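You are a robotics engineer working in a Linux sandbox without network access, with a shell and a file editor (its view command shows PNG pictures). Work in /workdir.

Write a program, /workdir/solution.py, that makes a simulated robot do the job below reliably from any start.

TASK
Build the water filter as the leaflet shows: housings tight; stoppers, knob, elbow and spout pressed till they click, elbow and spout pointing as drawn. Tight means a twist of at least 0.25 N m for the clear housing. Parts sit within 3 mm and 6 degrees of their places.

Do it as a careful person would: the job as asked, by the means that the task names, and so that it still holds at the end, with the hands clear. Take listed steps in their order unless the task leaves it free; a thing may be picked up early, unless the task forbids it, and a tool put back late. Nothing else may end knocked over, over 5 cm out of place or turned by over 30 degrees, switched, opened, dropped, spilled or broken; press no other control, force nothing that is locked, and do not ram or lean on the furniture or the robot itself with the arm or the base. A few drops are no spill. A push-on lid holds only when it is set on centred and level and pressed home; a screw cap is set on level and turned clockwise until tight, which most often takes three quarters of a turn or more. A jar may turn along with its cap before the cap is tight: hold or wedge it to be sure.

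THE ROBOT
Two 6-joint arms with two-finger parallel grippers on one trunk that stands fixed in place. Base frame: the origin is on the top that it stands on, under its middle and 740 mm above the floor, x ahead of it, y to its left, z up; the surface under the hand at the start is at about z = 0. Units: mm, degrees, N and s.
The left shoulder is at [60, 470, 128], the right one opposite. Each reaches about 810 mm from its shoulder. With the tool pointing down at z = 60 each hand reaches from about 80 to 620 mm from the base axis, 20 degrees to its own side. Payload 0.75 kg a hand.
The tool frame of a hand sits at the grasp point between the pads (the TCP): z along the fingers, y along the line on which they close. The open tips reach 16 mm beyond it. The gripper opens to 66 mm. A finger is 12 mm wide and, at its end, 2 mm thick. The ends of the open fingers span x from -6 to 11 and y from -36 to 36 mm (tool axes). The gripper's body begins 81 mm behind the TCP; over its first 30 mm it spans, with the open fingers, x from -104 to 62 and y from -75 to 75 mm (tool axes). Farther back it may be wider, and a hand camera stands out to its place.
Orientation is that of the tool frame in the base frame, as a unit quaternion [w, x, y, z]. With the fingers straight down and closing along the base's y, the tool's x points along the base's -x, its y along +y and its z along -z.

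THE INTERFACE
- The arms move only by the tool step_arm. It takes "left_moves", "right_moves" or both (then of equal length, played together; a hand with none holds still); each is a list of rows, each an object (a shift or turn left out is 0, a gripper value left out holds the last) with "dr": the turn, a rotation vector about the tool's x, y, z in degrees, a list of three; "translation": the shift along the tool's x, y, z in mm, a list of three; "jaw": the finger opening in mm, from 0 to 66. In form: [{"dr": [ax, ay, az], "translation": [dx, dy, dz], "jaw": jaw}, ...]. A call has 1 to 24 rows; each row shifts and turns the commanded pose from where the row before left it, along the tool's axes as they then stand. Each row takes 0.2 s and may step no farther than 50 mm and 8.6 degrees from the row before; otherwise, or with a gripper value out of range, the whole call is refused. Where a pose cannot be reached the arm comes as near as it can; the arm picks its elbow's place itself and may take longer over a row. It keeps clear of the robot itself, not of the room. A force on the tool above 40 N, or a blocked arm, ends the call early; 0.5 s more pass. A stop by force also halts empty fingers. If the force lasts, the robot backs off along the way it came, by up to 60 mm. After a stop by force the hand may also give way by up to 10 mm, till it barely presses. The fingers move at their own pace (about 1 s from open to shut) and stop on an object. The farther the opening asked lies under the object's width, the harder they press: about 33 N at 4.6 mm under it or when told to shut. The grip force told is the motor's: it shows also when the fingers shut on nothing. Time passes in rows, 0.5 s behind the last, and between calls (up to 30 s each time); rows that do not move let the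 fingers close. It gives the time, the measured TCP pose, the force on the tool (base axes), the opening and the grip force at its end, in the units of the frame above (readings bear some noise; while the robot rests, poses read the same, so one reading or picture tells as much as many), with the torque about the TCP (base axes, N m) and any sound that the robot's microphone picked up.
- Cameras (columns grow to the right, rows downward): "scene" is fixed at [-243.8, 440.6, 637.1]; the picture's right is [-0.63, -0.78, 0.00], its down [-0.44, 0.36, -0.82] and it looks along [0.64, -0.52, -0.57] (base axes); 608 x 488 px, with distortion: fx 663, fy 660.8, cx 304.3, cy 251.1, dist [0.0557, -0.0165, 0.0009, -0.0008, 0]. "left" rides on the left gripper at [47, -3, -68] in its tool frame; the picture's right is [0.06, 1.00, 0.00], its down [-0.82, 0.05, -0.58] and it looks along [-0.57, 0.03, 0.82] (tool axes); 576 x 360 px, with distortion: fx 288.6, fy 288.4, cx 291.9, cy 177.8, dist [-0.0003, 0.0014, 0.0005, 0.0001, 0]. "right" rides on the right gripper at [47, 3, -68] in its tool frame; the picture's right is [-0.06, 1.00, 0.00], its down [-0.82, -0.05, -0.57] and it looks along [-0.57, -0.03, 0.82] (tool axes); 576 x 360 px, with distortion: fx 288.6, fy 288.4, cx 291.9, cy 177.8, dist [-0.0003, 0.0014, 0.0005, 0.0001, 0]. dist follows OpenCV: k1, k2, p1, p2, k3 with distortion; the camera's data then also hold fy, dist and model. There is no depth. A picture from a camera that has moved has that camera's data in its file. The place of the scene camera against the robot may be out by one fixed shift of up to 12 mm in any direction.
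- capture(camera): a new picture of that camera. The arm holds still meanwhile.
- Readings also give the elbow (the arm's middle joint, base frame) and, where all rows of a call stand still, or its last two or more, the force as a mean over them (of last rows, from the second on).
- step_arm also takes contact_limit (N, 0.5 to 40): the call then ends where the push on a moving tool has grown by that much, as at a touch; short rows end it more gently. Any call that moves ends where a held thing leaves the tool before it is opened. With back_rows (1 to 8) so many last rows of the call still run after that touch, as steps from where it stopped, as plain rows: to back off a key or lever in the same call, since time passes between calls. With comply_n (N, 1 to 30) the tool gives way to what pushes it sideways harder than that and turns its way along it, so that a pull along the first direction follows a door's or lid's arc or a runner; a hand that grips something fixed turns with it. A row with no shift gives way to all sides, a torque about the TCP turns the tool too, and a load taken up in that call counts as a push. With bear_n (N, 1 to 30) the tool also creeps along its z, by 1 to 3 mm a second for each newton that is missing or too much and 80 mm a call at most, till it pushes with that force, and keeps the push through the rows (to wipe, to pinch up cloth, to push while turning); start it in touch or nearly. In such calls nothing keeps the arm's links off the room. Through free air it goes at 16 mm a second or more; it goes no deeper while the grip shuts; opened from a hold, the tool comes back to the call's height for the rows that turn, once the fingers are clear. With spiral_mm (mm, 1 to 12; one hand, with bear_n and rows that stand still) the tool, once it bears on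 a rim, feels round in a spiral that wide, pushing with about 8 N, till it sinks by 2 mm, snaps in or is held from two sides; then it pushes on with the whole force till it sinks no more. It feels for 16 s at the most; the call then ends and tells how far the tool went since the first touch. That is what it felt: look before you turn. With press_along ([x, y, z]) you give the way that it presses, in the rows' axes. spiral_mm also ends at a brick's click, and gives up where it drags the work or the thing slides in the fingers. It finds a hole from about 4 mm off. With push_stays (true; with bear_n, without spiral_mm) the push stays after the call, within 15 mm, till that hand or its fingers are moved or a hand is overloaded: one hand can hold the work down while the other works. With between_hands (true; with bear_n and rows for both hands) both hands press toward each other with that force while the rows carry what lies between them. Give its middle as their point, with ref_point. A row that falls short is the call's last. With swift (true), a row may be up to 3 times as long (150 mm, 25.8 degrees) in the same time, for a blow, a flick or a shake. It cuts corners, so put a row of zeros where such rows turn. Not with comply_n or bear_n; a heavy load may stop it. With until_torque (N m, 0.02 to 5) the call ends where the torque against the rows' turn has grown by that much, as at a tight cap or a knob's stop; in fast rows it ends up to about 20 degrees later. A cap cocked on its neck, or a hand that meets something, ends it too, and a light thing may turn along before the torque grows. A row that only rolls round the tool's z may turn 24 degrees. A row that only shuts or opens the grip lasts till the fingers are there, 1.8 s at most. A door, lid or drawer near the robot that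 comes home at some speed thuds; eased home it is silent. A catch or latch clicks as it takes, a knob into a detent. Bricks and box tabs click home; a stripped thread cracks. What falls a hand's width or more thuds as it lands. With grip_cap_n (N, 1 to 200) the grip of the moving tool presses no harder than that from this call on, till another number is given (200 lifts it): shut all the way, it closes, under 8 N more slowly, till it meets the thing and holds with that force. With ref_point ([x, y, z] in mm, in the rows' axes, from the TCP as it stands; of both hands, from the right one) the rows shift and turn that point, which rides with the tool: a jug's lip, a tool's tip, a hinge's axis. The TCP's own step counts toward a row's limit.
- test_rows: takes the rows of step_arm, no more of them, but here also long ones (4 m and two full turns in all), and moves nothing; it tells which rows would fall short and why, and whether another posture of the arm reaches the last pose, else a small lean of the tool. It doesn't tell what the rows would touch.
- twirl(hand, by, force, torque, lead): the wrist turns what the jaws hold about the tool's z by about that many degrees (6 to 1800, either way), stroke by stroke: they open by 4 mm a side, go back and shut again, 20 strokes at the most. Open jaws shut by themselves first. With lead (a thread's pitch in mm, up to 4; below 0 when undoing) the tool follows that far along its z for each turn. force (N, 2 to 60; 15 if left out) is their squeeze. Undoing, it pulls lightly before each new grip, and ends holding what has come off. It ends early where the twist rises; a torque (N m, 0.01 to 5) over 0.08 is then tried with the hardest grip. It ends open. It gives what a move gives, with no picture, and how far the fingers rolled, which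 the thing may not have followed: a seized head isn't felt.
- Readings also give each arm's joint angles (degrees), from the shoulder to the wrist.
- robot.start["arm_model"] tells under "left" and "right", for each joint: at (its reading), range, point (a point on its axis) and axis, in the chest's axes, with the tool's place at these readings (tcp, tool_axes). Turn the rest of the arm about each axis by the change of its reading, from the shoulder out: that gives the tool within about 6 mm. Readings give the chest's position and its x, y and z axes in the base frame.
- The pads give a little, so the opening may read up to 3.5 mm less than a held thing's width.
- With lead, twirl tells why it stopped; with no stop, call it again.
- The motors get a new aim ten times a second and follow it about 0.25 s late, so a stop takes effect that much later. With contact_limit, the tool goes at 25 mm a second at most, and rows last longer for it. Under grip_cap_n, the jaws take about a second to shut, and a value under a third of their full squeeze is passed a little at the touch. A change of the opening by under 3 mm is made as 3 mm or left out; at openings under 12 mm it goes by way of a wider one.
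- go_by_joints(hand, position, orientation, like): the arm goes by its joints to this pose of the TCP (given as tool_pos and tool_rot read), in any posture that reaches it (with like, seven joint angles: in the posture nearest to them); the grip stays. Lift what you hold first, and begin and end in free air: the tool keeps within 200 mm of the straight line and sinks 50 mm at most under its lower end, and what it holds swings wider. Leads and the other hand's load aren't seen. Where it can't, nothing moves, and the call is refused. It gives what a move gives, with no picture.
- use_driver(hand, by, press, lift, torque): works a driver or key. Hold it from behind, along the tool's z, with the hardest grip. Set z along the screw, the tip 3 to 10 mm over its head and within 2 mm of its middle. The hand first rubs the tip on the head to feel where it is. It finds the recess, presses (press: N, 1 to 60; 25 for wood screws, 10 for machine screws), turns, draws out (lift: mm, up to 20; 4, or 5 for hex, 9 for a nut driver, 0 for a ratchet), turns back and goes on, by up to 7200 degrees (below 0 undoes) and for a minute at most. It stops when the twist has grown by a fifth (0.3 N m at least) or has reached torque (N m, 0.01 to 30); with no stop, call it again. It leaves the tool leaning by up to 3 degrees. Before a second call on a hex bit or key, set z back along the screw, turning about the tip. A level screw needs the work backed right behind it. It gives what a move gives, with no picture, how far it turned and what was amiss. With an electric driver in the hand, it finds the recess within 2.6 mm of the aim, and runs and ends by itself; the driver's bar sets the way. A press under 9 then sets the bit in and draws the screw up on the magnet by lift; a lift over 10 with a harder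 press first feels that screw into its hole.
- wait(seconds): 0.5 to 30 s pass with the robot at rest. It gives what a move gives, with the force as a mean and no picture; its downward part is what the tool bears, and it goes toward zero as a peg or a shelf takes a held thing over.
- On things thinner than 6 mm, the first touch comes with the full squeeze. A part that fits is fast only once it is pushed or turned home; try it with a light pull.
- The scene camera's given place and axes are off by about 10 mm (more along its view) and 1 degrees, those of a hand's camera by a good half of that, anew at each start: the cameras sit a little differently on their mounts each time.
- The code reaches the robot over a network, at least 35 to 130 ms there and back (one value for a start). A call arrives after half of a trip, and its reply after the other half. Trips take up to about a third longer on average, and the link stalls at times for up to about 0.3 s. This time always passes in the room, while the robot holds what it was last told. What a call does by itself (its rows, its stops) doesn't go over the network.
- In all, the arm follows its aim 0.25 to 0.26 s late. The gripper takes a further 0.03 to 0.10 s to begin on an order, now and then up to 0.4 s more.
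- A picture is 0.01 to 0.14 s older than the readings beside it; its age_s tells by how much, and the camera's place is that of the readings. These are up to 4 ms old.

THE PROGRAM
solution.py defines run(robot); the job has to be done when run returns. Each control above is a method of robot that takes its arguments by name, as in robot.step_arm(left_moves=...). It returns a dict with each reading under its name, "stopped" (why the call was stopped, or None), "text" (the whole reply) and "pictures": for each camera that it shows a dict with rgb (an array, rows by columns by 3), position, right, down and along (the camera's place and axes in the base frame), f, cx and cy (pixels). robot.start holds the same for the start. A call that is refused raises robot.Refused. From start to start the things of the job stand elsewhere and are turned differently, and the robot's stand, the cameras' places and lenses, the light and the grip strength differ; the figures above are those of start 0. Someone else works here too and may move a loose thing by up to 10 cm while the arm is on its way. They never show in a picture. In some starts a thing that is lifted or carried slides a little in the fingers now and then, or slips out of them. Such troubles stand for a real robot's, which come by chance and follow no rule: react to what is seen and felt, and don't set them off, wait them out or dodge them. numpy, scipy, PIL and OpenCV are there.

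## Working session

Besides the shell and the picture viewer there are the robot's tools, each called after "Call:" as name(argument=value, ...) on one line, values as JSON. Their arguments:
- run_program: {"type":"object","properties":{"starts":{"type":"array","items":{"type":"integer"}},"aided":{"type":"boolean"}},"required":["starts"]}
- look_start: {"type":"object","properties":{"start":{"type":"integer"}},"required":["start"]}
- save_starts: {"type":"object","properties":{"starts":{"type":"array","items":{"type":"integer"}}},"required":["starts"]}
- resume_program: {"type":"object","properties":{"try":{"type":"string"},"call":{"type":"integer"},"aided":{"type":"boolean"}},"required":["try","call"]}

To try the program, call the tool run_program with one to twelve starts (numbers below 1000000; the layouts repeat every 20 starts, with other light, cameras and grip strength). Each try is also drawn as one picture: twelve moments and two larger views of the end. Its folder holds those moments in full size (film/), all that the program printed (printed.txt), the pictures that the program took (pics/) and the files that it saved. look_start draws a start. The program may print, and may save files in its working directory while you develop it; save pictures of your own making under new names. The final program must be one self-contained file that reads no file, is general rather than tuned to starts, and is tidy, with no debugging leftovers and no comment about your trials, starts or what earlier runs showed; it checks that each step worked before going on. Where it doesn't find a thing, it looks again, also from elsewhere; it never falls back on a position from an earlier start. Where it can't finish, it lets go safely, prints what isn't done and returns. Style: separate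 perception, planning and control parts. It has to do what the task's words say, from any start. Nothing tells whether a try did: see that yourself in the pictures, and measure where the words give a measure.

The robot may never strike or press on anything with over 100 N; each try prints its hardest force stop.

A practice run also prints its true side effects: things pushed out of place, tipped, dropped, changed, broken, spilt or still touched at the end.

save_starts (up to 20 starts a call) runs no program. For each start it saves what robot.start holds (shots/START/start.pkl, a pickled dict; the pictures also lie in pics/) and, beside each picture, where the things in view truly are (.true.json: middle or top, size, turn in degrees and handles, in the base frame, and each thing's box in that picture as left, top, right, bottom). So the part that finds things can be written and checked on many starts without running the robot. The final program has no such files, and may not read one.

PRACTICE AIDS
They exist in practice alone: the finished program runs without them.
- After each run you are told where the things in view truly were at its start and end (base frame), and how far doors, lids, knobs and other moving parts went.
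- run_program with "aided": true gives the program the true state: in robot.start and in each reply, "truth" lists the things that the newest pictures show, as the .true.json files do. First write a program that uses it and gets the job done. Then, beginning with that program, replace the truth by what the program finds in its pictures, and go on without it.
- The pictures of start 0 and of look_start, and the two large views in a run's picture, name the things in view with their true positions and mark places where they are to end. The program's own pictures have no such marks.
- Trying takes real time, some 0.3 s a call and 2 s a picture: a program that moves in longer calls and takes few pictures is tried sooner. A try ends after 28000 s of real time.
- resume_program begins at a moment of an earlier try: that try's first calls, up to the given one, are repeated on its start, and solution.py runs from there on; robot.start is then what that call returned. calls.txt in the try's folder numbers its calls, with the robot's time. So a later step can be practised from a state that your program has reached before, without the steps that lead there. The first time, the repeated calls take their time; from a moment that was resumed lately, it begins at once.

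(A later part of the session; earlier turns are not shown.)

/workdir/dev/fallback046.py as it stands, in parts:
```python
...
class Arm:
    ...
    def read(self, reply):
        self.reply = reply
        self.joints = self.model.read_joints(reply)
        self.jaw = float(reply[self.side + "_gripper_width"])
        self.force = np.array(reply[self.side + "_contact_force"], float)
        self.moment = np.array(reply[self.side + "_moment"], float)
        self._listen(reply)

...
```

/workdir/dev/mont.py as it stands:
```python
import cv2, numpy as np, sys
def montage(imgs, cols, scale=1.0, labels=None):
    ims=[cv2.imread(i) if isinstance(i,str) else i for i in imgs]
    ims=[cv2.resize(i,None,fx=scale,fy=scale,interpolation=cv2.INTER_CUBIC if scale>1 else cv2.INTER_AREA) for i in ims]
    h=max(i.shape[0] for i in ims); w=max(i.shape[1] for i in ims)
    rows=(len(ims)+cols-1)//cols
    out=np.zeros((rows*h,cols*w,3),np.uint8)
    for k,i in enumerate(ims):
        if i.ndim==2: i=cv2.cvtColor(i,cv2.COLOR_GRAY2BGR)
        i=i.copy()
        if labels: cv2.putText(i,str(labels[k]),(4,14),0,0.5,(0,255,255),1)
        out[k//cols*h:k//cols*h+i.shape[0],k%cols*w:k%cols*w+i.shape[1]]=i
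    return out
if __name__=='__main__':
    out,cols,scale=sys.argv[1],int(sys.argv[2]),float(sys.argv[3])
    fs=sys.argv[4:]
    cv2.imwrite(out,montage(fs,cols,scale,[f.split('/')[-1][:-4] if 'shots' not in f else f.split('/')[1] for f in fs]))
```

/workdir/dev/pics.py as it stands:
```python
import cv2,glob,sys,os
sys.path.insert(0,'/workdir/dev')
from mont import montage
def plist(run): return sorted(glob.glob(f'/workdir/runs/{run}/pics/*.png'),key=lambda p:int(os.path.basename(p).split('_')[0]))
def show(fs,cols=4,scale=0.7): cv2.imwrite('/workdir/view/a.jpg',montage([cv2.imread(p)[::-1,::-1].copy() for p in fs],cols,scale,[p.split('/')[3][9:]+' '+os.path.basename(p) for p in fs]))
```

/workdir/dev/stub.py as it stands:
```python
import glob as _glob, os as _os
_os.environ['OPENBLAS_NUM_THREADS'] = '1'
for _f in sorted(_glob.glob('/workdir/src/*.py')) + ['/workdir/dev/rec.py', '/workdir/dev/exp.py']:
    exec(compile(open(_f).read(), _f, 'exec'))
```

Call:
run_program(starts=[199,200,208,210,213,214,215,216])

```text
start 199: the program ran to its end; ended at 4026 s after 2595 calls; force stops 42, the hardest at 57 N; side effects: none; picture: runs/048_start199/film.png
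truly, at the start (base frame, mm): filter base middle [297.0, -82.0, 33.0], turned -165.0 degrees; seal ring middle [266.0, 274.0, 14.0], turned -90.0 degrees; sediment cartridge middle [443.0, 106.0, 49.0], turned -90.0 degrees; seal ring middle [266.0, 190.0, 14.0], turned -90.0 degrees; carbon cartridge middle [443.0, 274.0, 49.0], turned -90.0 degrees; seal ring middle [266.0, 106.0, 14.0], turned -90.0 degrees; ceramic cartridge middle [443.0, 190.0, 49.0], turned -90.0 degrees; drip catcher middle [257.0, -451.0, 14.0], turned 71.0 degrees; green stopper middle [363.0, 274.0, 13.0], turned -90.0 degrees; clear housing middle [446.0, -366.0, 72.0], turned -90.0 degrees; green stopper middle [361.0, 82.0, 13.0], turned -60.0 degrees; clear housing middle [446.0, -450.0, 72.0], turned -90.0 degrees; green stopper middle [320.0, 203.0, 13.0], turned 163.0 degrees; clear housing middle [446.0, -534.0, 72.0], turned -90.0 degrees; inlet elbow middle [398.0, -341.0, 12.0], turned -93.0 degrees; valve knob middle [297.0, -339.0, 13.0], turned 123.0 degrees
truly, at the end (base frame, mm): filter base middle [297.0, -83.0, 33.0], turned -165.0 degrees; seal ring middle [213.0, -140.0, 34.0], turned 57.0 degrees; sediment cartridge middle [397.0, -92.0, 94.0], turned -156.0 degrees; seal ring middle [306.0, -117.0, 35.0], turned 60.0 degrees; carbon cartridge middle [305.0, -116.0, 94.0], turned -119.0 degrees; ceramic cartridge middle [213.0, -140.0, 94.0], turned -136.0 degrees; drip catcher middle [257.0, -48.0, 42.0], turned -165.0 degrees; clear housing middle [305.0, -116.0, 105.0], turned -33.0 degrees; clear housing middle [213.0, -140.0, 105.0], turned -30.0 degrees; clear housing middle [397.0, -92.0, 105.0], turned -140.0 degrees; inlet elbow middle [408.0,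 -9.0, 52.0], turned -163.0 degrees; valve knob middle [336.0, -28.0, 46.0], turned 168.0 degrees; spout middle [212.0, -60.0, 110.0], turned -165.0 degrees; parts tray middle [348.0, -449.0, 12.0], turned -90.0 degrees; red towel middle [449.0, 540.0, 23.0], its own corners [[488.0, 570.0, 6.0], [494.0, 657.0, 15.0], [461.0, 527.0, 56.0], [371.0, 423.0, 1.0]], 20% lying open

start 200: the program ran to its end; ended at 1588 s after 927 calls; force stops 0; side effects: none; picture: runs/048_start200/film.png
truly, at the start (base frame, mm): filter base middle [365.0, -134.0, 33.0], turned 110.0 degrees; seal ring middle [316.0, 274.0, 14.0], turned -90.0 degrees; sediment cartridge middle [493.0, 106.0, 49.0], turned -90.0 degrees; seal ring middle [316.0, 190.0, 14.0], turned -90.0 degrees; carbon cartridge middle [493.0, 274.0, 49.0], turned -90.0 degrees; seal ring middle [316.0, 106.0, 14.0], turned -90.0 degrees; ceramic cartridge middle [493.0, 190.0, 49.0], turned -90.0 degrees; drip catcher middle [354.0, -493.0, 14.0], turned -111.0 degrees; green stopper middle [413.0, 274.0, 13.0], turned -90.0 degrees; clear housing middle [496.0, -366.0, 72.0], turned -90.0 degrees; green stopper middle [379.0, 174.0, 13.0], turned -43.0 degrees; clear housing middle [496.0, -450.0, 72.0], turned -90.0 degrees; green stopper middle [402.0, 233.0, 13.0], turned 163.0 degrees; clear housing middle [496.0, -534.0, 72.0], turned -90.0 degrees; inlet elbow middle [384.0, -361.0, 12.0], turned 178.0 degrees; valve knob middle [313.0, -375.0, 13.0], turned -90.0 degrees
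truly, at the end (base frame, mm): filter base middle [366.0, -134.0, 33.0], turned 110.0 degrees; seal ring middle [301.0, -56.0, 34.0], turned 79.0 degrees; sediment cartridge middle [365.0, -235.0, 94.0], turned 124.0 degrees; seal ring middle [333.0, -145.0, 35.0], turned 170.0 degrees; carbon cartridge middle [333.0, -146.0, 94.0], turned -146.0 degrees; ceramic cartridge middle [302.0, -56.0, 94.0], turned -176.0 degrees; drip catcher middle [398.0, -91.0, 42.0], turned 110.0 degrees; clear housing middle [302.0, -56.0, 105.0], turned -31.0 degrees; clear housing middle [365.0, -235.0, 105.0], turned -118.0 degrees; green stopper middle [333.0, -146.0, 140.0], turned -11.0 degrees; clear housing middle [334.0, -146.0, 105.0], turned -1.0 degrees; inlet elbow middle [450.0, -239.0, 52.0], turned 109.0 degrees; valve knob middle [425.0, -169.0, 46.0], turned -174.0 degrees; spout middle [382.0, -48.0, 110.0], turned 111.0 degrees; parts tray middle [398.0, -450.0, 12.0], turned -90.0 degrees; red towel middle [498.0, 541.0, 23.0], its own corners [[538.0, 570.0, 6.0], [544.0, 658.0, 15.0], [511.0, 527.0, 56.0], [420.0, 423.0, 1.0]], 20% lying open

start 208: the program ran to its end; ended at 1461 s after 900 calls; force stops 0; side effects: none; picture: runs/048_start208/film.png
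truly, at the start (base frame, mm): filter base middle [320.0, -92.0, 33.0], turned 96.0 degrees; seal ring middle [316.0, 324.0, 14.0], turned -90.0 degrees; sediment cartridge middle [493.0, 156.0, 49.0], turned -90.0 degrees; seal ring middle [316.0, 240.0, 14.0], turned -90.0 degrees; carbon cartridge middle [493.0, 324.0, 49.0], turned -90.0 degrees; seal ring middle [316.0, 156.0, 14.0], turned -90.0 degrees; ceramic cartridge middle [493.0, 240.0, 49.0], turned -90.0 degrees; drip catcher middle [321.0, -421.0, 14.0], turned 69.0 degrees; green stopper middle [413.0, 324.0, 13.0], turned -90.0 degrees; clear housing middle [496.0, -316.0, 72.0], turned -90.0 degrees; green stopper middle [429.0, 273.0, 13.0], turned -175.0 degrees; clear housing middle [496.0, -400.0, 72.0], turned -90.0 degrees; green stopper middle [414.0, 119.0, 13.0], turned 113.0 degrees; clear housing middle [496.0, -484.0, 72.0], turned -90.0 degrees; inlet elbow middle [419.0, -305.0, 12.0], turned 77.0 degrees; valve knob middle [374.0, -305.0, 13.0], turned 161.0 degrees
truly, at the end (base frame, mm): filter base middle [319.0, -92.0, 33.0], turned 95.0 degrees; seal ring middle [276.0, 0.0, 35.0], turned 20.0 degrees; sediment cartridge middle [294.0, -190.0, 94.0], turned 155.0 degrees; seal ring middle [286.0, -95.0, 35.0], turned 19.0 degrees; carbon cartridge middle [285.0, -94.0, 94.0], turned -138.0 degrees; ceramic cartridge middle [276.0, 0.0, 94.0], turned -114.0 degrees; drip catcher middle [361.0, -57.0, 42.0], turned -85.0 degrees; clear housing middle [276.0, -1.0, 105.0], turned -43.0 degrees; green stopper middle [285.0, -94.0, 140.0], turned -25.0 degrees; clear housing middle [285.0, -95.0, 105.0], turned 124.0 degrees; clear housing middle [294.0, -190.0, 105.0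], turned 73.0 degrees; inlet elbow middle [375.0, -214.0, 52.0], turned 96.0 degrees; valve knob middle [368.0, -140.0, 46.0], turned -134.0 degrees; spout middle [355.0, -12.0, 110.0], turned 95.0 degrees; parts tray middle [398.0, -400.0, 12.0], turned -90.0 degrees; red towel middle [499.0, 590.0, 23.0], its own corners [[538.0, 620.0, 6.0], [544.0, 707.0, 15.0], [511.0, 577.0, 56.0], [421.0, 473.0, 1.0]], 20% lying open

start 210: the program ran to its end; ended at 1488 s after 911 calls; force stops 0; side effects: none; picture: runs/048_start210/film.png
truly, at the start (base frame, mm): filter base middle [345.0, -45.0, 33.0], turned 150.0 degrees; seal ring middle [301.0, 395.0, 14.0], turned -88.0 degrees; sediment cartridge middle [484.0, 233.0, 49.0], turned -88.0 degrees; seal ring middle [304.0, 311.0, 14.0], turned -88.0 degrees; carbon cartridge middle [478.0, 401.0, 49.0], turned -88.0 degrees; seal ring middle [307.0, 227.0, 14.0], turned -88.0 degrees; ceramic cartridge middle [481.0, 317.0, 49.0], turned -88.0 degrees; drip catcher middle [329.0, -247.0, 14.0], turned -2.0 degrees; green stopper middle [398.0, 398.0, 13.0], turned -88.0 degrees; clear housing middle [496.0, -266.0, 72.0], turned -90.0 degrees; green stopper middle [374.0, 269.0, 13.0], turned 8.0 degrees; clear housing middle [496.0, -350.0, 72.0], turned -90.0 degrees; green stopper middle [416.0, 266.0, 13.0], turned -22.0 degrees; clear housing middle [496.0, -434.0, 72.0], turned -90.0 degrees; inlet elbow middle [434.0, -281.0, 12.0], turned 6.0 degrees; valve knob middle [368.0, -386.0, 13.0], turned 167.0 degrees
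truly, at the end (base frame, mm): filter base middle [345.0, -45.0, 33.0], turned 150.0 degrees; seal ring middle [246.0, -27.0, 34.0], turned 18.0 degrees; sediment cartridge middle [410.0, -121.0, 94.0], turned 137.0 degrees; seal ring middle [328.0, -75.0, 35.0], turned 62.0 degrees; carbon cartridge middle [328.0, -74.0, 94.0], turned -133.0 degrees; seal ring middle [410.0, -121.0, 35.0], turned 48.0 degrees; ceramic cartridge middle [245.0, -27.0, 94.0], turned -132.0 degrees; drip catcher middle [340.0, 9.0, 42.0], turned -30.0 degrees; clear housing middle [410.0, -121.0, 105.0], turned -94.0 degrees; clear housing middle [245.0, -27.0, 105.0], turned -65.0 degrees; clear housing middle [328.0, -74.0, 105.0], turned -156.0 degrees; inlet elbow middle [476.0, -69.0, 52.0], turned 150.0 degrees; spout middle [301.0, 32.0, 110.0], turned 151.0 degrees; parts tray middle [397.0, -349.0, 12.0], turned -90.0 degrees; parts tray middle [386.0, 314.0, 6.0], turned -88.0 degrees; red towel middle [499.0, 640.0, 23.0], its own corners [[538.0, 670.0, 6.0], [544.0, 757.0, 15.0], [511.0, 627.0, 56.0], [421.0, 523.0, 1.0]], 20% lying open

start 213: the program ran to its end; ended at 2077 s after 1178 calls; force stops 0; side effects: none; picture: runs/048_start213/film.png
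truly, at the start (base frame, mm): filter base middle [355.0, -145.0, 33.0], turned 173.0 degrees; seal ring middle [299.0, 319.0, 14.0], turned -87.0 degrees; sediment cartridge middle [485.0, 161.0, 49.0], turned -87.0 degrees; seal ring middle [303.0, 235.0, 14.0], turned -87.0 degrees; carbon cartridge middle [475.0, 329.0, 49.0], turned -87.0 degrees; seal ring middle [308.0, 152.0, 14.0], turned -87.0 degrees; ceramic cartridge middle [480.0, 245.0, 49.0], turned -87.0 degrees; drip catcher middle [313.0, -440.0, 14.0], turned -90.0 degrees; green stopper middle [396.0, 325.0, 13.0], turned -87.0 degrees; clear housing middle [496.0, -316.0, 72.0], turned -90.0 degrees; green stopper middle [421.0, 208.0, 13.0], turned 97.0 degrees; clear housing middle [496.0, -400.0, 72.0], turned -90.0 degrees; green stopper middle [395.0, 125.0, 13.0], turned 91.0 degrees; clear housing middle [496.0, -484.0, 72.0], turned -90.0 degrees; inlet elbow middle [353.0, -369.0, 12.0], turned 39.0 degrees; valve knob middle [416.0, -315.0, 13.0], turned 120.0 degrees
truly, at the end (base frame, mm): filter base middle [355.0, -146.0, 33.0], turned 173.0 degrees; seal ring middle [256.0, -169.0, 35.0], turned -169.0 degrees; sediment cartridge middle [445.0, -192.0, 94.0], turned 161.0 degrees; seal ring middle [350.0, -180.0, 35.0], turned -173.0 degrees; carbon cartridge middle [350.0, -180.0, 94.0], turned -50.0 degrees; seal ring middle [444.0, -192.0, 35.0], turned -108.0 degrees; ceramic cartridge middle [256.0, -169.0, 94.0], turned 130.0 degrees; drip catcher middle [331.0, -98.0, 42.0], turned -7.0 degrees; clear housing middle [256.0, -169.0, 105.0], turned 82.0 degrees; clear housing middle [351.0, -180.0, 105.0], turned 142.0 degrees; green stopper middle [445.0, -192.0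, 140.0], turned 100.0 degrees; clear housing middle [445.0, -192.0, 105.0], turned -177.0 degrees; inlet elbow middle [486.0, -118.0, 52.0], turned 173.0 degrees; valve knob middle [412.0, -109.0, 46.0], turned -157.0 degrees; spout middle [285.0, -95.0, 110.0], turned 171.0 degrees; parts tray middle [395.0, -396.0, 12.0], turned -90.0 degrees

start 214: the program ran to its end; ended at 1535 s after 916 calls; force stops 0; side effects: none; picture: runs/048_start214/film.png
truly, at the start (base frame, mm): filter base middle [344.0, -196.0, 33.0], turned 90.0 degrees; seal ring middle [316.0, 224.0, 14.0], turned -90.0 degrees; sediment cartridge middle [493.0, 56.0, 49.0], turned -90.0 degrees; seal ring middle [316.0, 140.0, 14.0], turned -90.0 degrees; carbon cartridge middle [493.0, 224.0, 49.0], turned -90.0 degrees; seal ring middle [316.0, 56.0, 14.0], turned -90.0 degrees; ceramic cartridge middle [493.0, 140.0, 49.0], turned -90.0 degrees; drip catcher middle [330.0, -562.0, 14.0], turned 127.0 degrees; green stopper middle [413.0, 224.0, 13.0], turned -90.0 degrees; clear housing middle [496.0, -416.0, 72.0], turned -90.0 degrees; green stopper middle [379.0, 95.0, 13.0], turned 102.0 degrees; clear housing middle [496.0, -500.0, 72.0], turned -90.0 degrees; green stopper middle [446.0, 101.0, 13.0], turned -100.0 degrees; clear housing middle [496.0, -584.0, 72.0], turned -90.0 degrees; inlet elbow middle [301.0, -400.0, 12.0], turned 70.0 degrees; valve knob middle [336.0, -456.0, 13.0], turned -84.0 degrees
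truly, at the end (base frame, mm): filter base middle [346.0, -195.0, 33.0], turned 90.0 degrees; seal ring middle [310.0, -100.0, 35.0], turned 76.0 degrees; sediment cartridge middle [313.0, -290.0, 94.0], turned 76.0 degrees; carbon cartridge middle [312.0, -195.0, 94.0], turned -59.0 degrees; seal ring middle [313.0, -290.0, 35.0], turned 105.0 degrees; ceramic cartridge middle [311.0, -100.0, 94.0], turned -121.0 degrees; drip catcher middle [390.0, -164.0, 42.0], turned 90.0 degrees; clear housing middle [312.0, -290.0, 105.0], turned -48.0 degrees; clear housing middle [312.0, -195.0, 105.0], turned -2.0 degrees; clear housing middle [311.0, -100.0, 105.0], turned 116.0 degrees; inlet elbow middle [391.0, -321.0, 52.0], turned 91.0 degrees; valve knob middle [390.0, -247.0, 46.0], turned 158.0 degrees; spout middle [390.0, -119.0, 110.0], turned 91.0 degrees; parts tray middle [395.0, -500.0, 12.0], turned -90.0 degrees; red towel middle [499.0, 490.0, 23.0], its own corners [[538.0, 520.0, 6.0], [544.0, 607.0, 15.0], [511.0, 477.0, 56.0], [421.0, 373.0, 1.0]], 20% lying open

start 215: the program ran to its end; ended at 1063 s after 566 calls; force stops 0; side effects: none; picture: runs/048_start215/film.png
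truly, at the start (base frame, mm): filter base middle [288.0, -87.0, 33.0], turned -176.0 degrees; seal ring middle [266.0, 324.0, 14.0], turned -90.0 degrees; sediment cartridge middle [443.0, 156.0, 49.0], turned -90.0 degrees; seal ring middle [266.0, 240.0, 14.0], turned -90.0 degrees; carbon cartridge middle [443.0, 324.0, 49.0], turned -90.0 degrees; seal ring middle [266.0, 156.0, 14.0], turned -90.0 degrees; ceramic cartridge middle [443.0, 240.0, 49.0], turned -90.0 degrees; drip catcher middle [257.0, -443.0, 14.0], turned -87.0 degrees; green stopper middle [363.0, 324.0, 13.0], turned -90.0 degrees; clear housing middle [433.0, -309.0, 72.0], turned -87.0 degrees; green stopper middle [361.0, 190.0, 13.0], turned -138.0 degrees; clear housing middle [438.0, -393.0, 72.0], turned -87.0 degrees; green stopper middle [349.0, 119.0, 13.0], turned -105.0 degrees; clear housing middle [442.0, -477.0, 72.0], turned -87.0 degrees; inlet elbow middle [301.0, -313.0, 12.0], turned 126.0 degrees; valve knob middle [372.0, -288.0, 13.0], turned 148.0 degrees
truly, at the end (base frame, mm): filter base middle [288.0, -87.0, 33.0], turned -176.0 degrees; sediment cartridge middle [443.0, 156.0, 49.0], turned -90.0 degrees; seal ring middle [292.0, -121.0, 35.0], turned 26.0 degrees; carbon cartridge middle [291.0, -121.0, 94.0], turned -116.0 degrees; seal ring middle [386.0, -115.0, 35.0], turned 82.0 degrees; ceramic cartridge middle [178.0, 36.0, 45.0], turned -67.0 degrees; drip catcher middle [257.0, -443.0, 14.0], turned -87.0 degrees; clear housing middle [433.0, -309.0, 72.0], turned -87.0 degrees; green stopper middle [361.0, 190.0, 13.0], turned -138.0 degrees; clear housing middle [438.0, -393.0, 72.0], turned -87.0 degrees; green stopper middle [349.0, 119.0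, 13.0], turned -105.0 degrees; clear housing middle [442.0, -477.0, 72.0], turned -87.0 degrees; inlet elbow middle [301.0, -313.0, 12.0], turned 126.0 degrees; valve knob middle [372.0, -288.0, 13.0], turned 148.0 degrees; spout middle [354.0, -442.0, 80.0], turned -87.0 degrees; parts tray middle [340.0, -398.0, 12.0], turned -87.0 degrees
Stopped: the orange cartridge has moved. Not mounted: orange cartridge, white cartridge, stopper, stopper, stopper, housing, housing, housing, drip catcher, knob, elbow, spout.

start 216: the program ran to its end; ended at 1582 s after 1004 calls; force stops 0; side effects: none; picture: runs/048_start216/film.png
truly, at the start (base frame, mm): filter base middle [322.0, -82.0, 33.0], turned 156.0 degrees; seal ring middle [299.0, 317.0, 14.0], turned -87.0 degrees; sediment cartridge middle [485.0, 158.0, 49.0], turned -87.0 degrees; seal ring middle [304.0, 233.0, 14.0], turned -87.0 degrees; carbon cartridge middle [476.0, 326.0, 49.0], turned -87.0 degrees; seal ring middle [308.0, 149.0, 14.0], turned -87.0 degrees; ceramic cartridge middle [480.0, 242.0, 49.0], turned -87.0 degrees; drip catcher middle [313.0, -440.0, 14.0], turned -90.0 degrees; green stopper middle [396.0, 322.0, 13.0], turned -87.0 degrees; clear housing middle [496.0, -316.0, 72.0], turned -90.0 degrees; green stopper middle [431.0, 259.0, 13.0], turned -67.0 degrees; clear housing middle [496.0, -400.0, 72.0], turned -90.0 degrees; green stopper middle [411.0, 197.0, 13.0], turned -71.0 degrees; clear housing middle [496.0, -484.0, 72.0], turned -90.0 degrees; inlet elbow middle [380.0, -318.0, 12.0], turned -179.0 degrees; valve knob middle [305.0, -304.0, 13.0], turned 83.0 degrees
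truly, at the end (base frame, mm): filter base middle [322.0, -82.0, 33.0], turned 156.0 degrees; seal ring middle [221.0, -75.0, 34.0], turned 83.0 degrees; sediment cartridge middle [394.0, -153.0, 94.0], turned 173.0 degrees; seal ring middle [308.0, -114.0, 35.0], turned 52.0 degrees; carbon cartridge middle [307.0, -114.0, 94.0], turned -128.0 degrees; seal ring middle [394.0, -153.0, 35.0], turned -97.0 degrees; ceramic cartridge middle [222.0, -74.0, 94.0], turned -156.0 degrees; drip catcher middle [313.0, -30.0, 42.0], turned -25.0 degrees; green stopper middle [307.0, -114.0, 140.0], turned 28.0 degrees; clear housing middle [221.0, -74.0, 105.0], turned 46.0 degrees; green stopper middle [222.0, -74.0, 140.0], turned 118.0 degrees; clear housing middle [308.0, -113.0, 105.0], turned 47.0 degrees; clear housing middle [394.0, -153.0, 105.0], turned 166.0 degrees; inlet elbow middle [455.0, -95.0, 52.0], turned 155.0 degrees; valve knob middle [387.0, -64.0, 46.0], turned 87.0 degrees; spout middle [271.0, -11.0, 110.0], turned 156.0 degrees
```

```bash
cd /workdir; ls runs/048_start215 runs/048_start199; ls runs/048_start215/pics | wc -l; python3 - <<'E'
exec(open('/workdir/dev/pics.py').read())
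a=plist('048_start215'); print(len(a),[os.path.basename(p)[:-4].replace('_left','L').replace('_right','R') for p in a])
E
head -5 runs/048_start199/calls.txt; grep -v "step_arm$\|capture$" runs/048_start199/calls.txt | head -50 | cut -c1-160
```

```text
runs/048_start199:
calls.txt
film
film.png
pics
printed.txt
solution.py

runs/048_start215:
calls.txt
film
film.png
pics
printed.txt
solution.py
312
156 ['000_scene', '000L', '000R', '004L', '006L', '009L', '013L', '017L', '020L', '022L', '025L', '029L', '032L', '036R', '039R', '041R', '045R', '049R', '052R', '054R', '057R', '062R', '064R', '068L', '082L', '101L', '106L', '119R', '121R', '124R', '126R', '129R', '131R', '136L', '138L', '140L', '144R', '153R', '169R', '174L', '176L', '178L', '180L', '183L', '185L', '187L', '189L', '199L', '215L', '219L', '222L', '224L', '227L', '233L', '236L', '238L', '241L', '246L', '249L', '251L', '253L', '260L', '263L', '265L', '267L', '272L', '276L', '278L', '280L', '287L', '291L', '295L', '297L', '299L', '304L', '318L', '334L', '338L', '342R', '345R', '347R', '350L', '354L', '356L', '358L', '363L', '367L', '369L', '371L', '375L', '379L', '381L', '383L', '388L', '393L', '395L', '397L', '401L', '406L', '408L', '410L', '414L', '418L', '420L', '422L', '428R', '431L', '433L', '435L', '440R', '446L', '448L', '450L', '455R', '460L', '463L', '465L', '469L', '473L', '475L', '477L', '483L', '487L', '489L', '491L', '496R', '502L', '504L', '506L', '510L', '515L', '517L', '519L', '523L', '529L', '531L', '533L', '537L', '548L', '550L', '552L', '557L', '559L', '561L', '565L', '570L', '572L', '574L', '578L', '582L', '584L', '586L', '590L', '601L', '612L', '616R']
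1 2.4 s step_arm
2 5.8 s step_arm
3 5.9 s capture
4 9.0 s step_arm
5 9.0 s capture
```

```bash
cd /workdir && python3 - <<'E'
exec(open('/workdir/dev/pics.py').read())
a=plist('048_start215'); n=lambda p:int(os.path.basename(p).split('_')[0])
show([p for p in a if n(p) in (4,6,9,13,17,20,22,25,106,174,219,222,224,227,233,350)],4,0.65)
E
```

```text
(no output)
```

View /workdir/view/a.jpg

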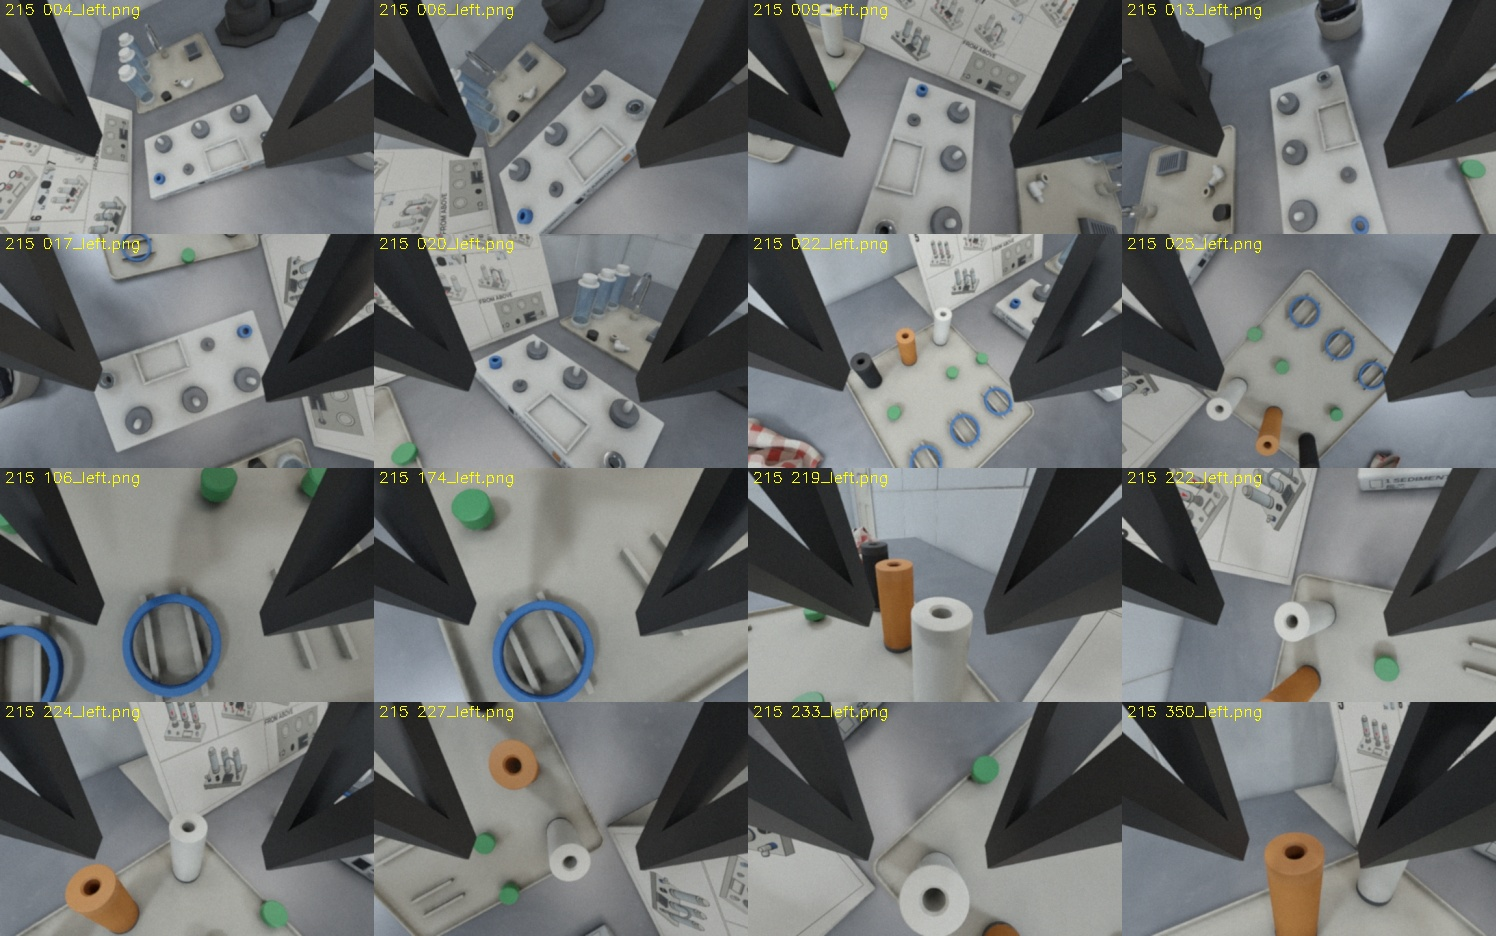

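```bash
cd /workdir && cp solution.py dev/fallback048.py && cp dev/stub.py solution.py && echo "MAX_CALLS=230" > dev/exp.py && cat src/d_kinematics.py src/f_calibration.py; python3 - <<'E'
exec(open('/workdir/dev/pics.py').read())
for r in ('048_start199','048_start213'):
    a=plist(r); print(len(a),' '.join(os.path.basename(p)[:-4].replace('_left','L').replace('_right','R') for p in a[23:]))
E
```

```text
# =============================================================================
# Kinematics: where a hand truly is for given joint readings, and the reverse.
# =============================================================================

JOINT_AXES = (2, 1, 1, 2, 1, 2)
JOINT_SHIFTS = np.array([(0, 0, 0), (0, 0, 0), (60, 0, 300), (0, 0, 200), (0, 0, 100), (0, 0, 199.7)])
REAL_JOINTS = [0, 1, 3, 4, 5, 6]


def chain(root, joints):
    """The poses of the six links (the last is the tool) for one or many rows of joint angles."""
    joints = np.radians(joints)
    poses = []
    for k, axis in enumerate(JOINT_AXES):
        link = np.tile(shift(*JOINT_SHIFTS[k]), joints.shape[:-1] + (1, 1))
        i, j = (axis + 1) % 3, (axis + 2) % 3
        link[..., i, i] = link[..., j, j] = np.cos(joints[..., k])
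        link[..., j, i] = np.sin(joints[..., k])
        link[..., i, j] = -link[..., j, i]
        poses.append((poses[-1] if poses else root) @ link)
    return poses


def solve_chain(root, tools):
    """Joint angles (elbow up, wrist bent down) for tool poses; not a number where out of reach."""
    tools = inverse(root) @ tools
    upper, fore, hand = length(JOINT_SHIFTS[2]), JOINT_SHIFTS[3:5, 2].sum(), JOINT_SHIFTS[5, 2]
    crank = np.arctan2(JOINT_SHIFTS[2, 0], JOINT_SHIFTS[2, 2])
    wrist = tools[..., :3, 3] - hand * tools[..., :3, 2]
    span = length(wrist)
    span = np.where((span < upper + fore) & (span > 50), span, np.nan)
    waist = np.arctan2(wrist[..., 1], wrist[..., 0])
    shoulder = (np.arctan2(length(wrist[..., :2]), wrist[..., 2]) - crank
                - np.arccos((upper ** 2 + span ** 2 - fore ** 2) / (2 * upper * span)))
    elbow = np.pi + crank - np.arccos((upper ** 2 + fore ** 2 - span ** 2) / (2 * upper * fore))
    zero = np.zeros_like(waist)
    forearm = chain(np.eye(4), np.degrees(np.stack([waist, shoulder, elbow, zero, zero, zero], -1)))[2]
    rest = np.swapaxes(forearm[..., :3, :3], -1, -2) @ tools[..., :3, :3]
    return np.degrees(np.stack([waist, shoulder, elbow, np.arctan2(rest[..., 1, 2], rest[..., 0, 2]),
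                                np.arccos(np.clip(rest[..., 2, 2], -1, 1)),
                                np.arctan2(rest[..., 2, 1], -rest[..., 2, 0])], -1))


class ArmModel:
    """One arm with its hand camera. Root, joint offsets and camera mount are found by calibration."""

    def __init__(self, side, start):
        data = start["arm_model"][side]
        sense = np.sign(data["axis"][0][2])
        self.side = side
        self.signs = np.array([sense, 1, 1, sense, 1, sense])
        self.limits = np.sort(np.array(data["range"])[REAL_JOINTS] * self.signs[:, None], axis=1)
        self.nominal_root = shift(*np.round(np.add(start["chest position"], data["point"][1])))
        self.nominal_mount = inverse(self.read_tool(start)) @ given_camera_pose(start["pictures"][side])
        self.set_errors(np.zeros(18))

    def set_errors(self, errors):
        self.errors = errors
        self.root = self.nominal_root @ from_vector(errors[:6])
        self.offsets = errors[6:12]
        self.mount = self.nominal_mount @ from_vector(errors[12:])

    def read_tool(self, reply):
        pose = shift(*reply[self.side + "_tool_pos"])
        pose[:3, :3] = Rotation.from_quat(np.roll(reply[self.side + "_tool_rot"], -1)).as_matrix()
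        return pose

    def read_joints(self, reply):
        """The joint readings, made finer by the reading of the tool's pose."""
        joints = np.array(reply[self.side + "_joint angles"])[REAL_JOINTS] * self.signs
        links = chain(self.nominal_root, joints)
        weights = np.repeat([1 / 0.15, 1 / 0.05], 3)
        slope = joint_motions(links, links[-1]) * weights[:, None]
        miss = to_vector(inverse(links[-1]) @ self.read_tool(reply)) * weights
        return joints + np.linalg.solve(slope.T @ slope + np.eye(6) / 0.035 ** 2, slope.T @ miss)

    def links(self, joints):
        return chain(self.root, joints + self.offsets)

    def tool(self, joints):
        return self.links(joints)[-1]

    def nominal_tool(self, joints):
        """The tool's pose as the robot reads it and is told it."""
        return chain(self.nominal_root, joints)[-1]

    def joints_for(self, tools):
        return solve_chain(self.root, tools) - self.offsets


def joint_motions(links, frame):
    """Columns: the small motion, in this frame, that one degree of each joint gives the hand."""
    return np.column_stack([carry_motion(inverse(frame) @ link)[:, 3 + axis]
                            for link, axis in zip(links, JOINT_AXES)])


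def given_camera_pose(picture):
    return from_axes(picture["right"], picture["down"], picture["along"], picture["position"])


# =============================================================================
# Perception, part two: calibrating both arms on the things that they see.
# =============================================================================

ARM_SPREADS = np.r_[[6, 6, 4, 1, 1, 1], [2.5, 1.5, 1.5, 4, 3, 2], [4, 3.5, 8, 0.4, 0.4, 0.4]]
READING_SPREADS = np.array([0.3, 0.3, 0.4, 0.08, 0.08, 0.08])
SHAPE_SPREADS = np.array([0.2, 0.2, 0.5, 0.4, 0.4, 0.05])
FINGER_SPREADS = np.array([0.15, 0.1, 0.3, 0.3, 0.3, 0.1])
FINGERTIP_SPREAD = 9.0


class Calibration:
    """Least squares over the arms' errors and the poses of resting things, from all sightings of them."""

    def __init__(self, models):
        self.models = models
        self.values = np.zeros(18 * len(models))
        self.stiffness = np.diag(1 / np.tile(ARM_SPREADS, len(models)) ** 2)
        self.homes, self.columns, self.sightings = {}, {}, []
        for model in models:
            typical = model.joints_for(shift(*(model.root[:3, 3] * (1, 0.3, 1) + (280, 0, 0))) @ turn(y=180))
            slope = self._camera_slope(model, typical, model.tool(typical))[:3]
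            slope[:, self._arm_columns(model)][:, 12:] = 0
            self.stiffness += slope.T @ slope / FINGERTIP_SPREAD ** 2
        self.covariance = np.linalg.inv(self.stiffness)

    def _arm_columns(self, model):
        first = 18 * self.models.index(model)
        return slice(first, first + 18)

    def _camera_slope(self, model, joints, frame):
        """How the camera moves, in this frame, with each unknown."""
        links = model.links(joints)
        slope = np.zeros((6, len(self.values)))
        slope[:, self._arm_columns(model)] = np.hstack([
            carry_motion(inverse(frame) @ model.root), joint_motions(links, frame),
            carry_motion(inverse(frame) @ links[-1] @ model.mount)])
        return slope

    def add_thing(self, thing, home, covariance):
        """Takes in a thing that is thought to be at home, within this covariance."""
        self.homes[thing] = home
        self.columns[thing] = slice(len(self.values), len(self.values) + 6)
        self.values = np.r_[self.values, to_vector(inverse(home) @ thing.pose)]
        self.stiffness = block_diag(self.stiffness, np.linalg.inv(covariance))
        self.covariance = block_diag(self.covariance, covariance)

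    def _expect(self, model, joints, thing):
        """The pose of a thing (None: the fingers) in the camera, its slope by the unknowns, and its noise."""
        tool = model.tool(joints)
        pose = tool if thing is None else thing.pose
        slope = -self._camera_slope(model, joints, pose)
        if thing is None:
            slope[:, self._arm_columns(model)][:, :12] = 0
            noise = np.diag(FINGER_SPREADS ** 2)
        else:
            slope[:, self.columns[thing]] = np.eye(6)
            noise = spread_about(tool, pose, READING_SPREADS) + np.diag(SHAPE_SPREADS ** 2)
        return inverse(tool @ model.mount) @ pose, slope, noise

    def doubt(self, view, thing):
        """The covariance of where the thing will show in this view."""
        _, slope, noise = self._expect(view.model, view.joints, thing)
        return slope @ self.covariance @ slope.T + noise

    def camera_doubt(self, view, pose):
        """The covariance of where a thing that truly has this pose will show in this view."""
        slope = self._camera_slope(view.model, view.joints, pose)
        return slope @ self.covariance @ slope.T

    def add_sighting(self, view, thing, fit, weight=1.0):
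        values, axes = np.linalg.eigh(weight * fit.information + 1e-9 * np.eye(6))
        root = np.sqrt(np.maximum(values, 1e-9))[:, None] * axes.T
        self.sightings.append((view.model, view.joints, thing, inverse(view.pose) @ fit.pose, root,
                               np.linalg.solve(root.T, weight * fit.pull)))

    def forget_things(self):
        """Drops all sightings but those of the fingers."""
        self.sightings = [sighting for sighting in self.sightings if sighting[2] is None]

    def solve(self, rounds=3):
        for number in range(rounds):
            matrix, pull = self.stiffness.copy(), -self.stiffness @ self.values
            for model, joints, thing, seen, root, target in self.sightings:
                expected, slope, noise = self._expect(model, joints, thing)
                miss = target - root @ to_vector(inverse(seen) @ expected)
                weight = np.linalg.inv(np.eye(6) + root @ noise @ root.T)
                if number:
                    weight /= 1 + miss @ weight @ miss / 16
                slope = root @ slope
                matrix += slope.T @ weight @ slope
                pull += slope.T @ weight @ miss
            self.covariance = np.linalg.inv(matrix)
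            self.values = self.values + self.covariance @ pull
            for model in self.models:
                model.set_errors(self.values[self._arm_columns(model)])
            for thing, columns in self.columns.items():
                thing.pose = self.homes[thing] @ from_vector(self.values[columns])
416 068R 082R 098R 102L 115L 135L 139L 153L 169L 175L 184L 199L 203L 213L 229L 233L 243L 261L 267R 273L 275L 277L 279L 281L 283L 287L 296L 313L 316L 325L 335L 337L 347L 362L 368R 370R 372R 376R 386R 404R 407R 422R 425R 441R 443R 458R 460R 476R 479R 481R 483R 486R 489R 491R 495R 509R 511R 528R 530R 543R 548L 568L 573R 575R 577R 580R 582R 584R 588R 595R 615R 619L 637L 642R 661R 663R 679R 681R 697R 700R 702R 704R 707R 710R 712R 715R 732R 734R 749R 752R 768R 770R 783R 786R 788R 790R 794R 796R 798R 801L 818L 820L 838L 843R 847R 849R 851R 854R 856R 858R 863R 877R 879R 895R 897R 912R 914R 934R 937R 939R 941R 944R 946R 948R 952L 963L 981L 986R 1008R 1011R 1025R 1029L 1046L 1048L 1068L 1073R 1075R 1077R 1080R 1082R 1084R 1088R 1102R 1104R 1120R 1122R 1138R 1140R 1154R 1157R 1159R 1161R 1164R 1166R 1168R 1172R 1181R 1200R 1203R 1205R 1207R 1211R 1227R 1229R 1244R 1247R 1262R 1265L 1281L 1285R 1287R 1289R 1292R 1294R 1296R 1300L 1320L 1325R 1328R 1330R 1332R 1335R 1337R 1339R 1342R 1353R 1377R 1382R 1397R 1399R 1414R 1416R 1430R 1432R 1448R 1451R 1453R 1455R 1458R 1461R 1463R 1466R 1474R 1498R 1501R 1503R 1505R 1508R 1523R 1525R 1540R 1543L 1566L 1568L 1573R 1575R 1577R 1582L 1585L 1587L 1590R 1592R 1594R 1598R 1600R 1603R 1605R 1607R 1609R 1611R 1613R 1615R 1618L 1620L 1622L 1625R 1627R 1629R 1632R 1634R 1636R 1638R 1640R 1642R 1645R 1655R 1679R 1682R 1697R 1699R 1714R 1716R 1731R 1734R 1748R 1751R 1753R 1755R 1758R 1760R 1762R 1765R 1788R 1790R 1806R 1808R 1823R 1827L 1851L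 1855R 1857R 1859R 1862R 1865R 1867R 1871L 1892L 1897R 1901R 1903R 1905R 1907R 1909R 1911R 1914R 1916R 1918R 1920R 1922R 1924R 1927R 1929R 1931R 1933R 1935R 1937R 1940R 1942R 1944R 1948L 1950L 1952L 1955R 1957R 1959R 1963R 1966R 1970R 1972R 1974R 1976R 1980R 1993R 2008R 2012R 2020R 2047R 2051R 2097R 2109R 2133R 2137R 2180R 2190R 2192R 2194R 2196R 2198R 2201R 2204R 2213R 2236R 2241R 2283R 2296R 2312R 2317R 2328R 2346R 2350R 2352R 2354R 2357R 2359R 2361R 2364R 2375R 2389R 2394R 2405R 2420R 2425R 2434R 2447R 2459R 2465R 2471R 2473R 2478R 2483R 2485R 2490L 2502L 2505R 2509R 2511R 2517L 2536L 2539R 2543R 2545R 2549L 2569L 2572R 2576R 2578R 2582L 2595L 2598R 2602R 2604R 2609R 2622R 2639L 2641L 2646L 2650L 2652L 2656L 2663R 2667R 2669R 2671R
165 069R 080R 100R 105L 117L 132L 136L 151L 169L 177R 189R 205R 210L 223L 241L 245L 255L 270L 276R 288R 303R 307L 319L 335L 338L 350L 368L 374R 387R 414R 417R 461R 474R 497R 502R 546R 560R 586R 590R 635R 647R 658R 664R 675R 696R 700R 702R 704R 708R 723R 735R 739R 750R 762R 768R 770R 772R 778R 789R 801R 807R 822R 833R 837R 839R 841R 846L 860L 862L 864L 866L 868L 870L 873R 875R 877R 882L 892L 903L 909R 911R 913R 918R 920R 922R 926L 937L 949L 956R 967R 981R 987R 997R 1008R 1015R 1019R 1024R 1026R 1029R 1041R 1043R 1045R 1048R 1050R 1052R 1056R 1059R 1061R 1064R 1066R 1068R 1074R 1086R 1096R 1098R 1111R 1116R 1118R 1120R 1125R 1133R 1144R 1146R 1156R 1158R 1168R 1170R 1179R 1181R 1193R 1195R 1207R 1210L 1212L 1215L 1219L 1222L 1225L 1232R 1236R 1238R 1240R
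```

Call:
run_program(starts=[215,199,213], aided=true)

```text
start 215: the program ran to its end; ended at 521 s after 231 calls; force stops 0; side effects: none; picture: runs/049_start215/film.png
truly, at the start (base frame, mm): filter base middle [288.0, -87.0, 33.0], turned -176.0 degrees; seal ring middle [266.0, 324.0, 14.0], turned -90.0 degrees; sediment cartridge middle [443.0, 156.0, 49.0], turned -90.0 degrees; seal ring middle [266.0, 240.0, 14.0], turned -90.0 degrees; carbon cartridge middle [443.0, 324.0, 49.0], turned -90.0 degrees; seal ring middle [266.0, 156.0, 14.0], turned -90.0 degrees; ceramic cartridge middle [443.0, 240.0, 49.0], turned -90.0 degrees; drip catcher middle [257.0, -443.0, 14.0], turned -87.0 degrees; green stopper middle [363.0, 324.0, 13.0], turned -90.0 degrees; clear housing middle [433.0, -309.0, 72.0], turned -87.0 degrees; green stopper middle [361.0, 190.0, 13.0], turned -138.0 degrees; clear housing middle [438.0, -393.0, 72.0], turned -87.0 degrees; green stopper middle [349.0, 119.0, 13.0], turned -105.0 degrees; clear housing middle [442.0, -477.0, 72.0], turned -87.0 degrees; inlet elbow middle [301.0, -313.0, 12.0], turned 126.0 degrees; valve knob middle [372.0, -288.0, 13.0], turned 148.0 degrees
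truly, at the end (base frame, mm): filter base middle [288.0, -87.0, 33.0], turned -176.0 degrees; seal ring middle [266.0, 324.0, 14.0], turned -90.0 degrees; sediment cartridge middle [443.0, 156.0, 49.0], turned -90.0 degrees; seal ring middle [266.0, 240.0, 14.0], turned -90.0 degrees; seal ring middle [266.0, 156.0, 14.0], turned -90.0 degrees; drip catcher middle [257.0, -443.0, 14.0], turned -87.0 degrees; green stopper middle [363.0, 324.0, 13.0], turned -90.0 degrees; clear housing middle [433.0, -309.0, 72.0], turned -87.0 degrees; clear housing middle [438.0, -393.0, 72.0], turned -87.0 degrees; clear housing middle [442.0, -477.0, 72.0], turned -87.0 degrees; inlet elbow middle [301.0, -313.0, 12.0], turned 126.0 degrees; valve knob middle [372.0, -288.0, 13.0], turned 148.0 degrees; spout middle [354.0, -442.0, 80.0], turned -87.0 degrees; parts tray middle [340.0, -398.0, 12.0], turned -87.0 degrees; red towel middle [448.0, 591.0, 23.0], its own corners [[488.0, 620.0, 6.0], [494.0, 708.0, 15.0], [461.0, 577.0, 56.0], [370.0, 473.0, 1.0]], 20% lying open
dev: exception

start 199: the program ran to its end; ended at 377 s after 231 calls; force stops 0; side effects: none; picture: runs/049_start199/film.png
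truly, at the start (base frame, mm): filter base middle [297.0, -82.0, 33.0], turned -165.0 degrees; seal ring middle [266.0, 274.0, 14.0], turned -90.0 degrees; sediment cartridge middle [443.0, 106.0, 49.0], turned -90.0 degrees; seal ring middle [266.0, 190.0, 14.0], turned -90.0 degrees; carbon cartridge middle [443.0, 274.0, 49.0], turned -90.0 degrees; seal ring middle [266.0, 106.0, 14.0], turned -90.0 degrees; ceramic cartridge middle [443.0, 190.0, 49.0], turned -90.0 degrees; drip catcher middle [257.0, -451.0, 14.0], turned 71.0 degrees; green stopper middle [363.0, 274.0, 13.0], turned -90.0 degrees; clear housing middle [446.0, -366.0, 72.0], turned -90.0 degrees; green stopper middle [361.0, 82.0, 13.0], turned -60.0 degrees; clear housing middle [446.0, -450.0, 72.0], turned -90.0 degrees; green stopper middle [320.0, 203.0, 13.0], turned 163.0 degrees; clear housing middle [446.0, -534.0, 72.0], turned -90.0 degrees; inlet elbow middle [398.0, -341.0, 12.0], turned -93.0 degrees; valve knob middle [297.0, -339.0, 13.0], turned 123.0 degrees
truly, at the end (base frame, mm): filter base middle [297.0, -82.0, 33.0], turned -165.0 degrees; seal ring middle [215.0, -139.0, 35.0], turned 61.0 degrees; sediment cartridge middle [398.0, -91.0, 94.0], turned -165.0 degrees; seal ring middle [307.0, -116.0, 35.0], turned 60.0 degrees; carbon cartridge middle [306.0, -115.0, 94.0], turned -120.0 degrees; seal ring middle [398.0, -91.0, 35.0], turned -45.0 degrees; ceramic cartridge middle [214.0, -139.0, 94.0], turned -135.0 degrees; drip catcher middle [257.0, -451.0, 14.0], turned 71.0 degrees; green stopper middle [363.0, 274.0, 13.0], turned -90.0 degrees; clear housing middle [446.0, -366.0, 72.0], turned -90.0 degrees; green stopper middle [361.0, 82.0, 13.0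], turned -61.0 degrees; clear housing middle [446.0, -450.0, 72.0], turned -90.0 degrees; green stopper middle [320.0, 203.0, 13.0], turned 163.0 degrees; clear housing middle [446.0, -534.0, 72.0], turned -90.0 degrees; inlet elbow middle [398.0, -341.0, 12.0], turned -93.0 degrees; valve knob middle [297.0, -339.0, 13.0], turned 123.0 degrees
dev: exception

start 213: the program ran to its end; ended at 386 s after 231 calls; force stops 0; side effects: none; picture: runs/049_start213/film.png
truly, at the start (base frame, mm): filter base middle [355.0, -145.0, 33.0], turned 173.0 degrees; seal ring middle [299.0, 319.0, 14.0], turned -87.0 degrees; sediment cartridge middle [485.0, 161.0, 49.0], turned -87.0 degrees; seal ring middle [303.0, 235.0, 14.0], turned -87.0 degrees; carbon cartridge middle [475.0, 329.0, 49.0], turned -87.0 degrees; seal ring middle [308.0, 152.0, 14.0], turned -87.0 degrees; ceramic cartridge middle [480.0, 245.0, 49.0], turned -87.0 degrees; drip catcher middle [313.0, -440.0, 14.0], turned -90.0 degrees; green stopper middle [396.0, 325.0, 13.0], turned -87.0 degrees; clear housing middle [496.0, -316.0, 72.0], turned -90.0 degrees; green stopper middle [421.0, 208.0, 13.0], turned 97.0 degrees; clear housing middle [496.0, -400.0, 72.0], turned -90.0 degrees; green stopper middle [395.0, 125.0, 13.0], turned 91.0 degrees; clear housing middle [496.0, -484.0, 72.0], turned -90.0 degrees; inlet elbow middle [353.0, -369.0, 12.0], turned 39.0 degrees; valve knob middle [416.0, -315.0, 13.0], turned 120.0 degrees
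truly, at the end (base frame, mm): filter base middle [355.0, -145.0, 33.0], turned 173.0 degrees; seal ring middle [350.0, -178.0, 35.0], turned 11.0 degrees; sediment cartridge middle [446.0, -191.0, 94.0], turned 168.0 degrees; seal ring middle [257.0, -168.0, 35.0], turned -169.0 degrees; carbon cartridge middle [351.0, -179.0, 94.0], turned -50.0 degrees; seal ring middle [446.0, -190.0, 35.0], turned -108.0 degrees; ceramic cartridge middle [257.0, -168.0, 94.0], turned 130.0 degrees; drip catcher middle [313.0, -440.0, 14.0], turned -90.0 degrees; green stopper middle [396.0, 325.0, 13.0], turned -87.0 degrees; clear housing middle [496.0, -316.0, 72.0], turned -90.0 degrees; green stopper middle [421.0, 208.0, 13.0], turned 97.0 degrees; clear housing middle [496.0, -400.0, 72.0], turned -90.0 degrees; green stopper middle [395.0, 125.0, 13.0], turned 91.0 degrees; clear housing middle [496.0, -484.0, 72.0], turned -90.0 degrees; inlet elbow middle [353.0, -369.0, 12.0], turned 39.0 degrees; valve knob middle [416.0, -315.0, 13.0], turned 120.0 degrees
dev: exception
```

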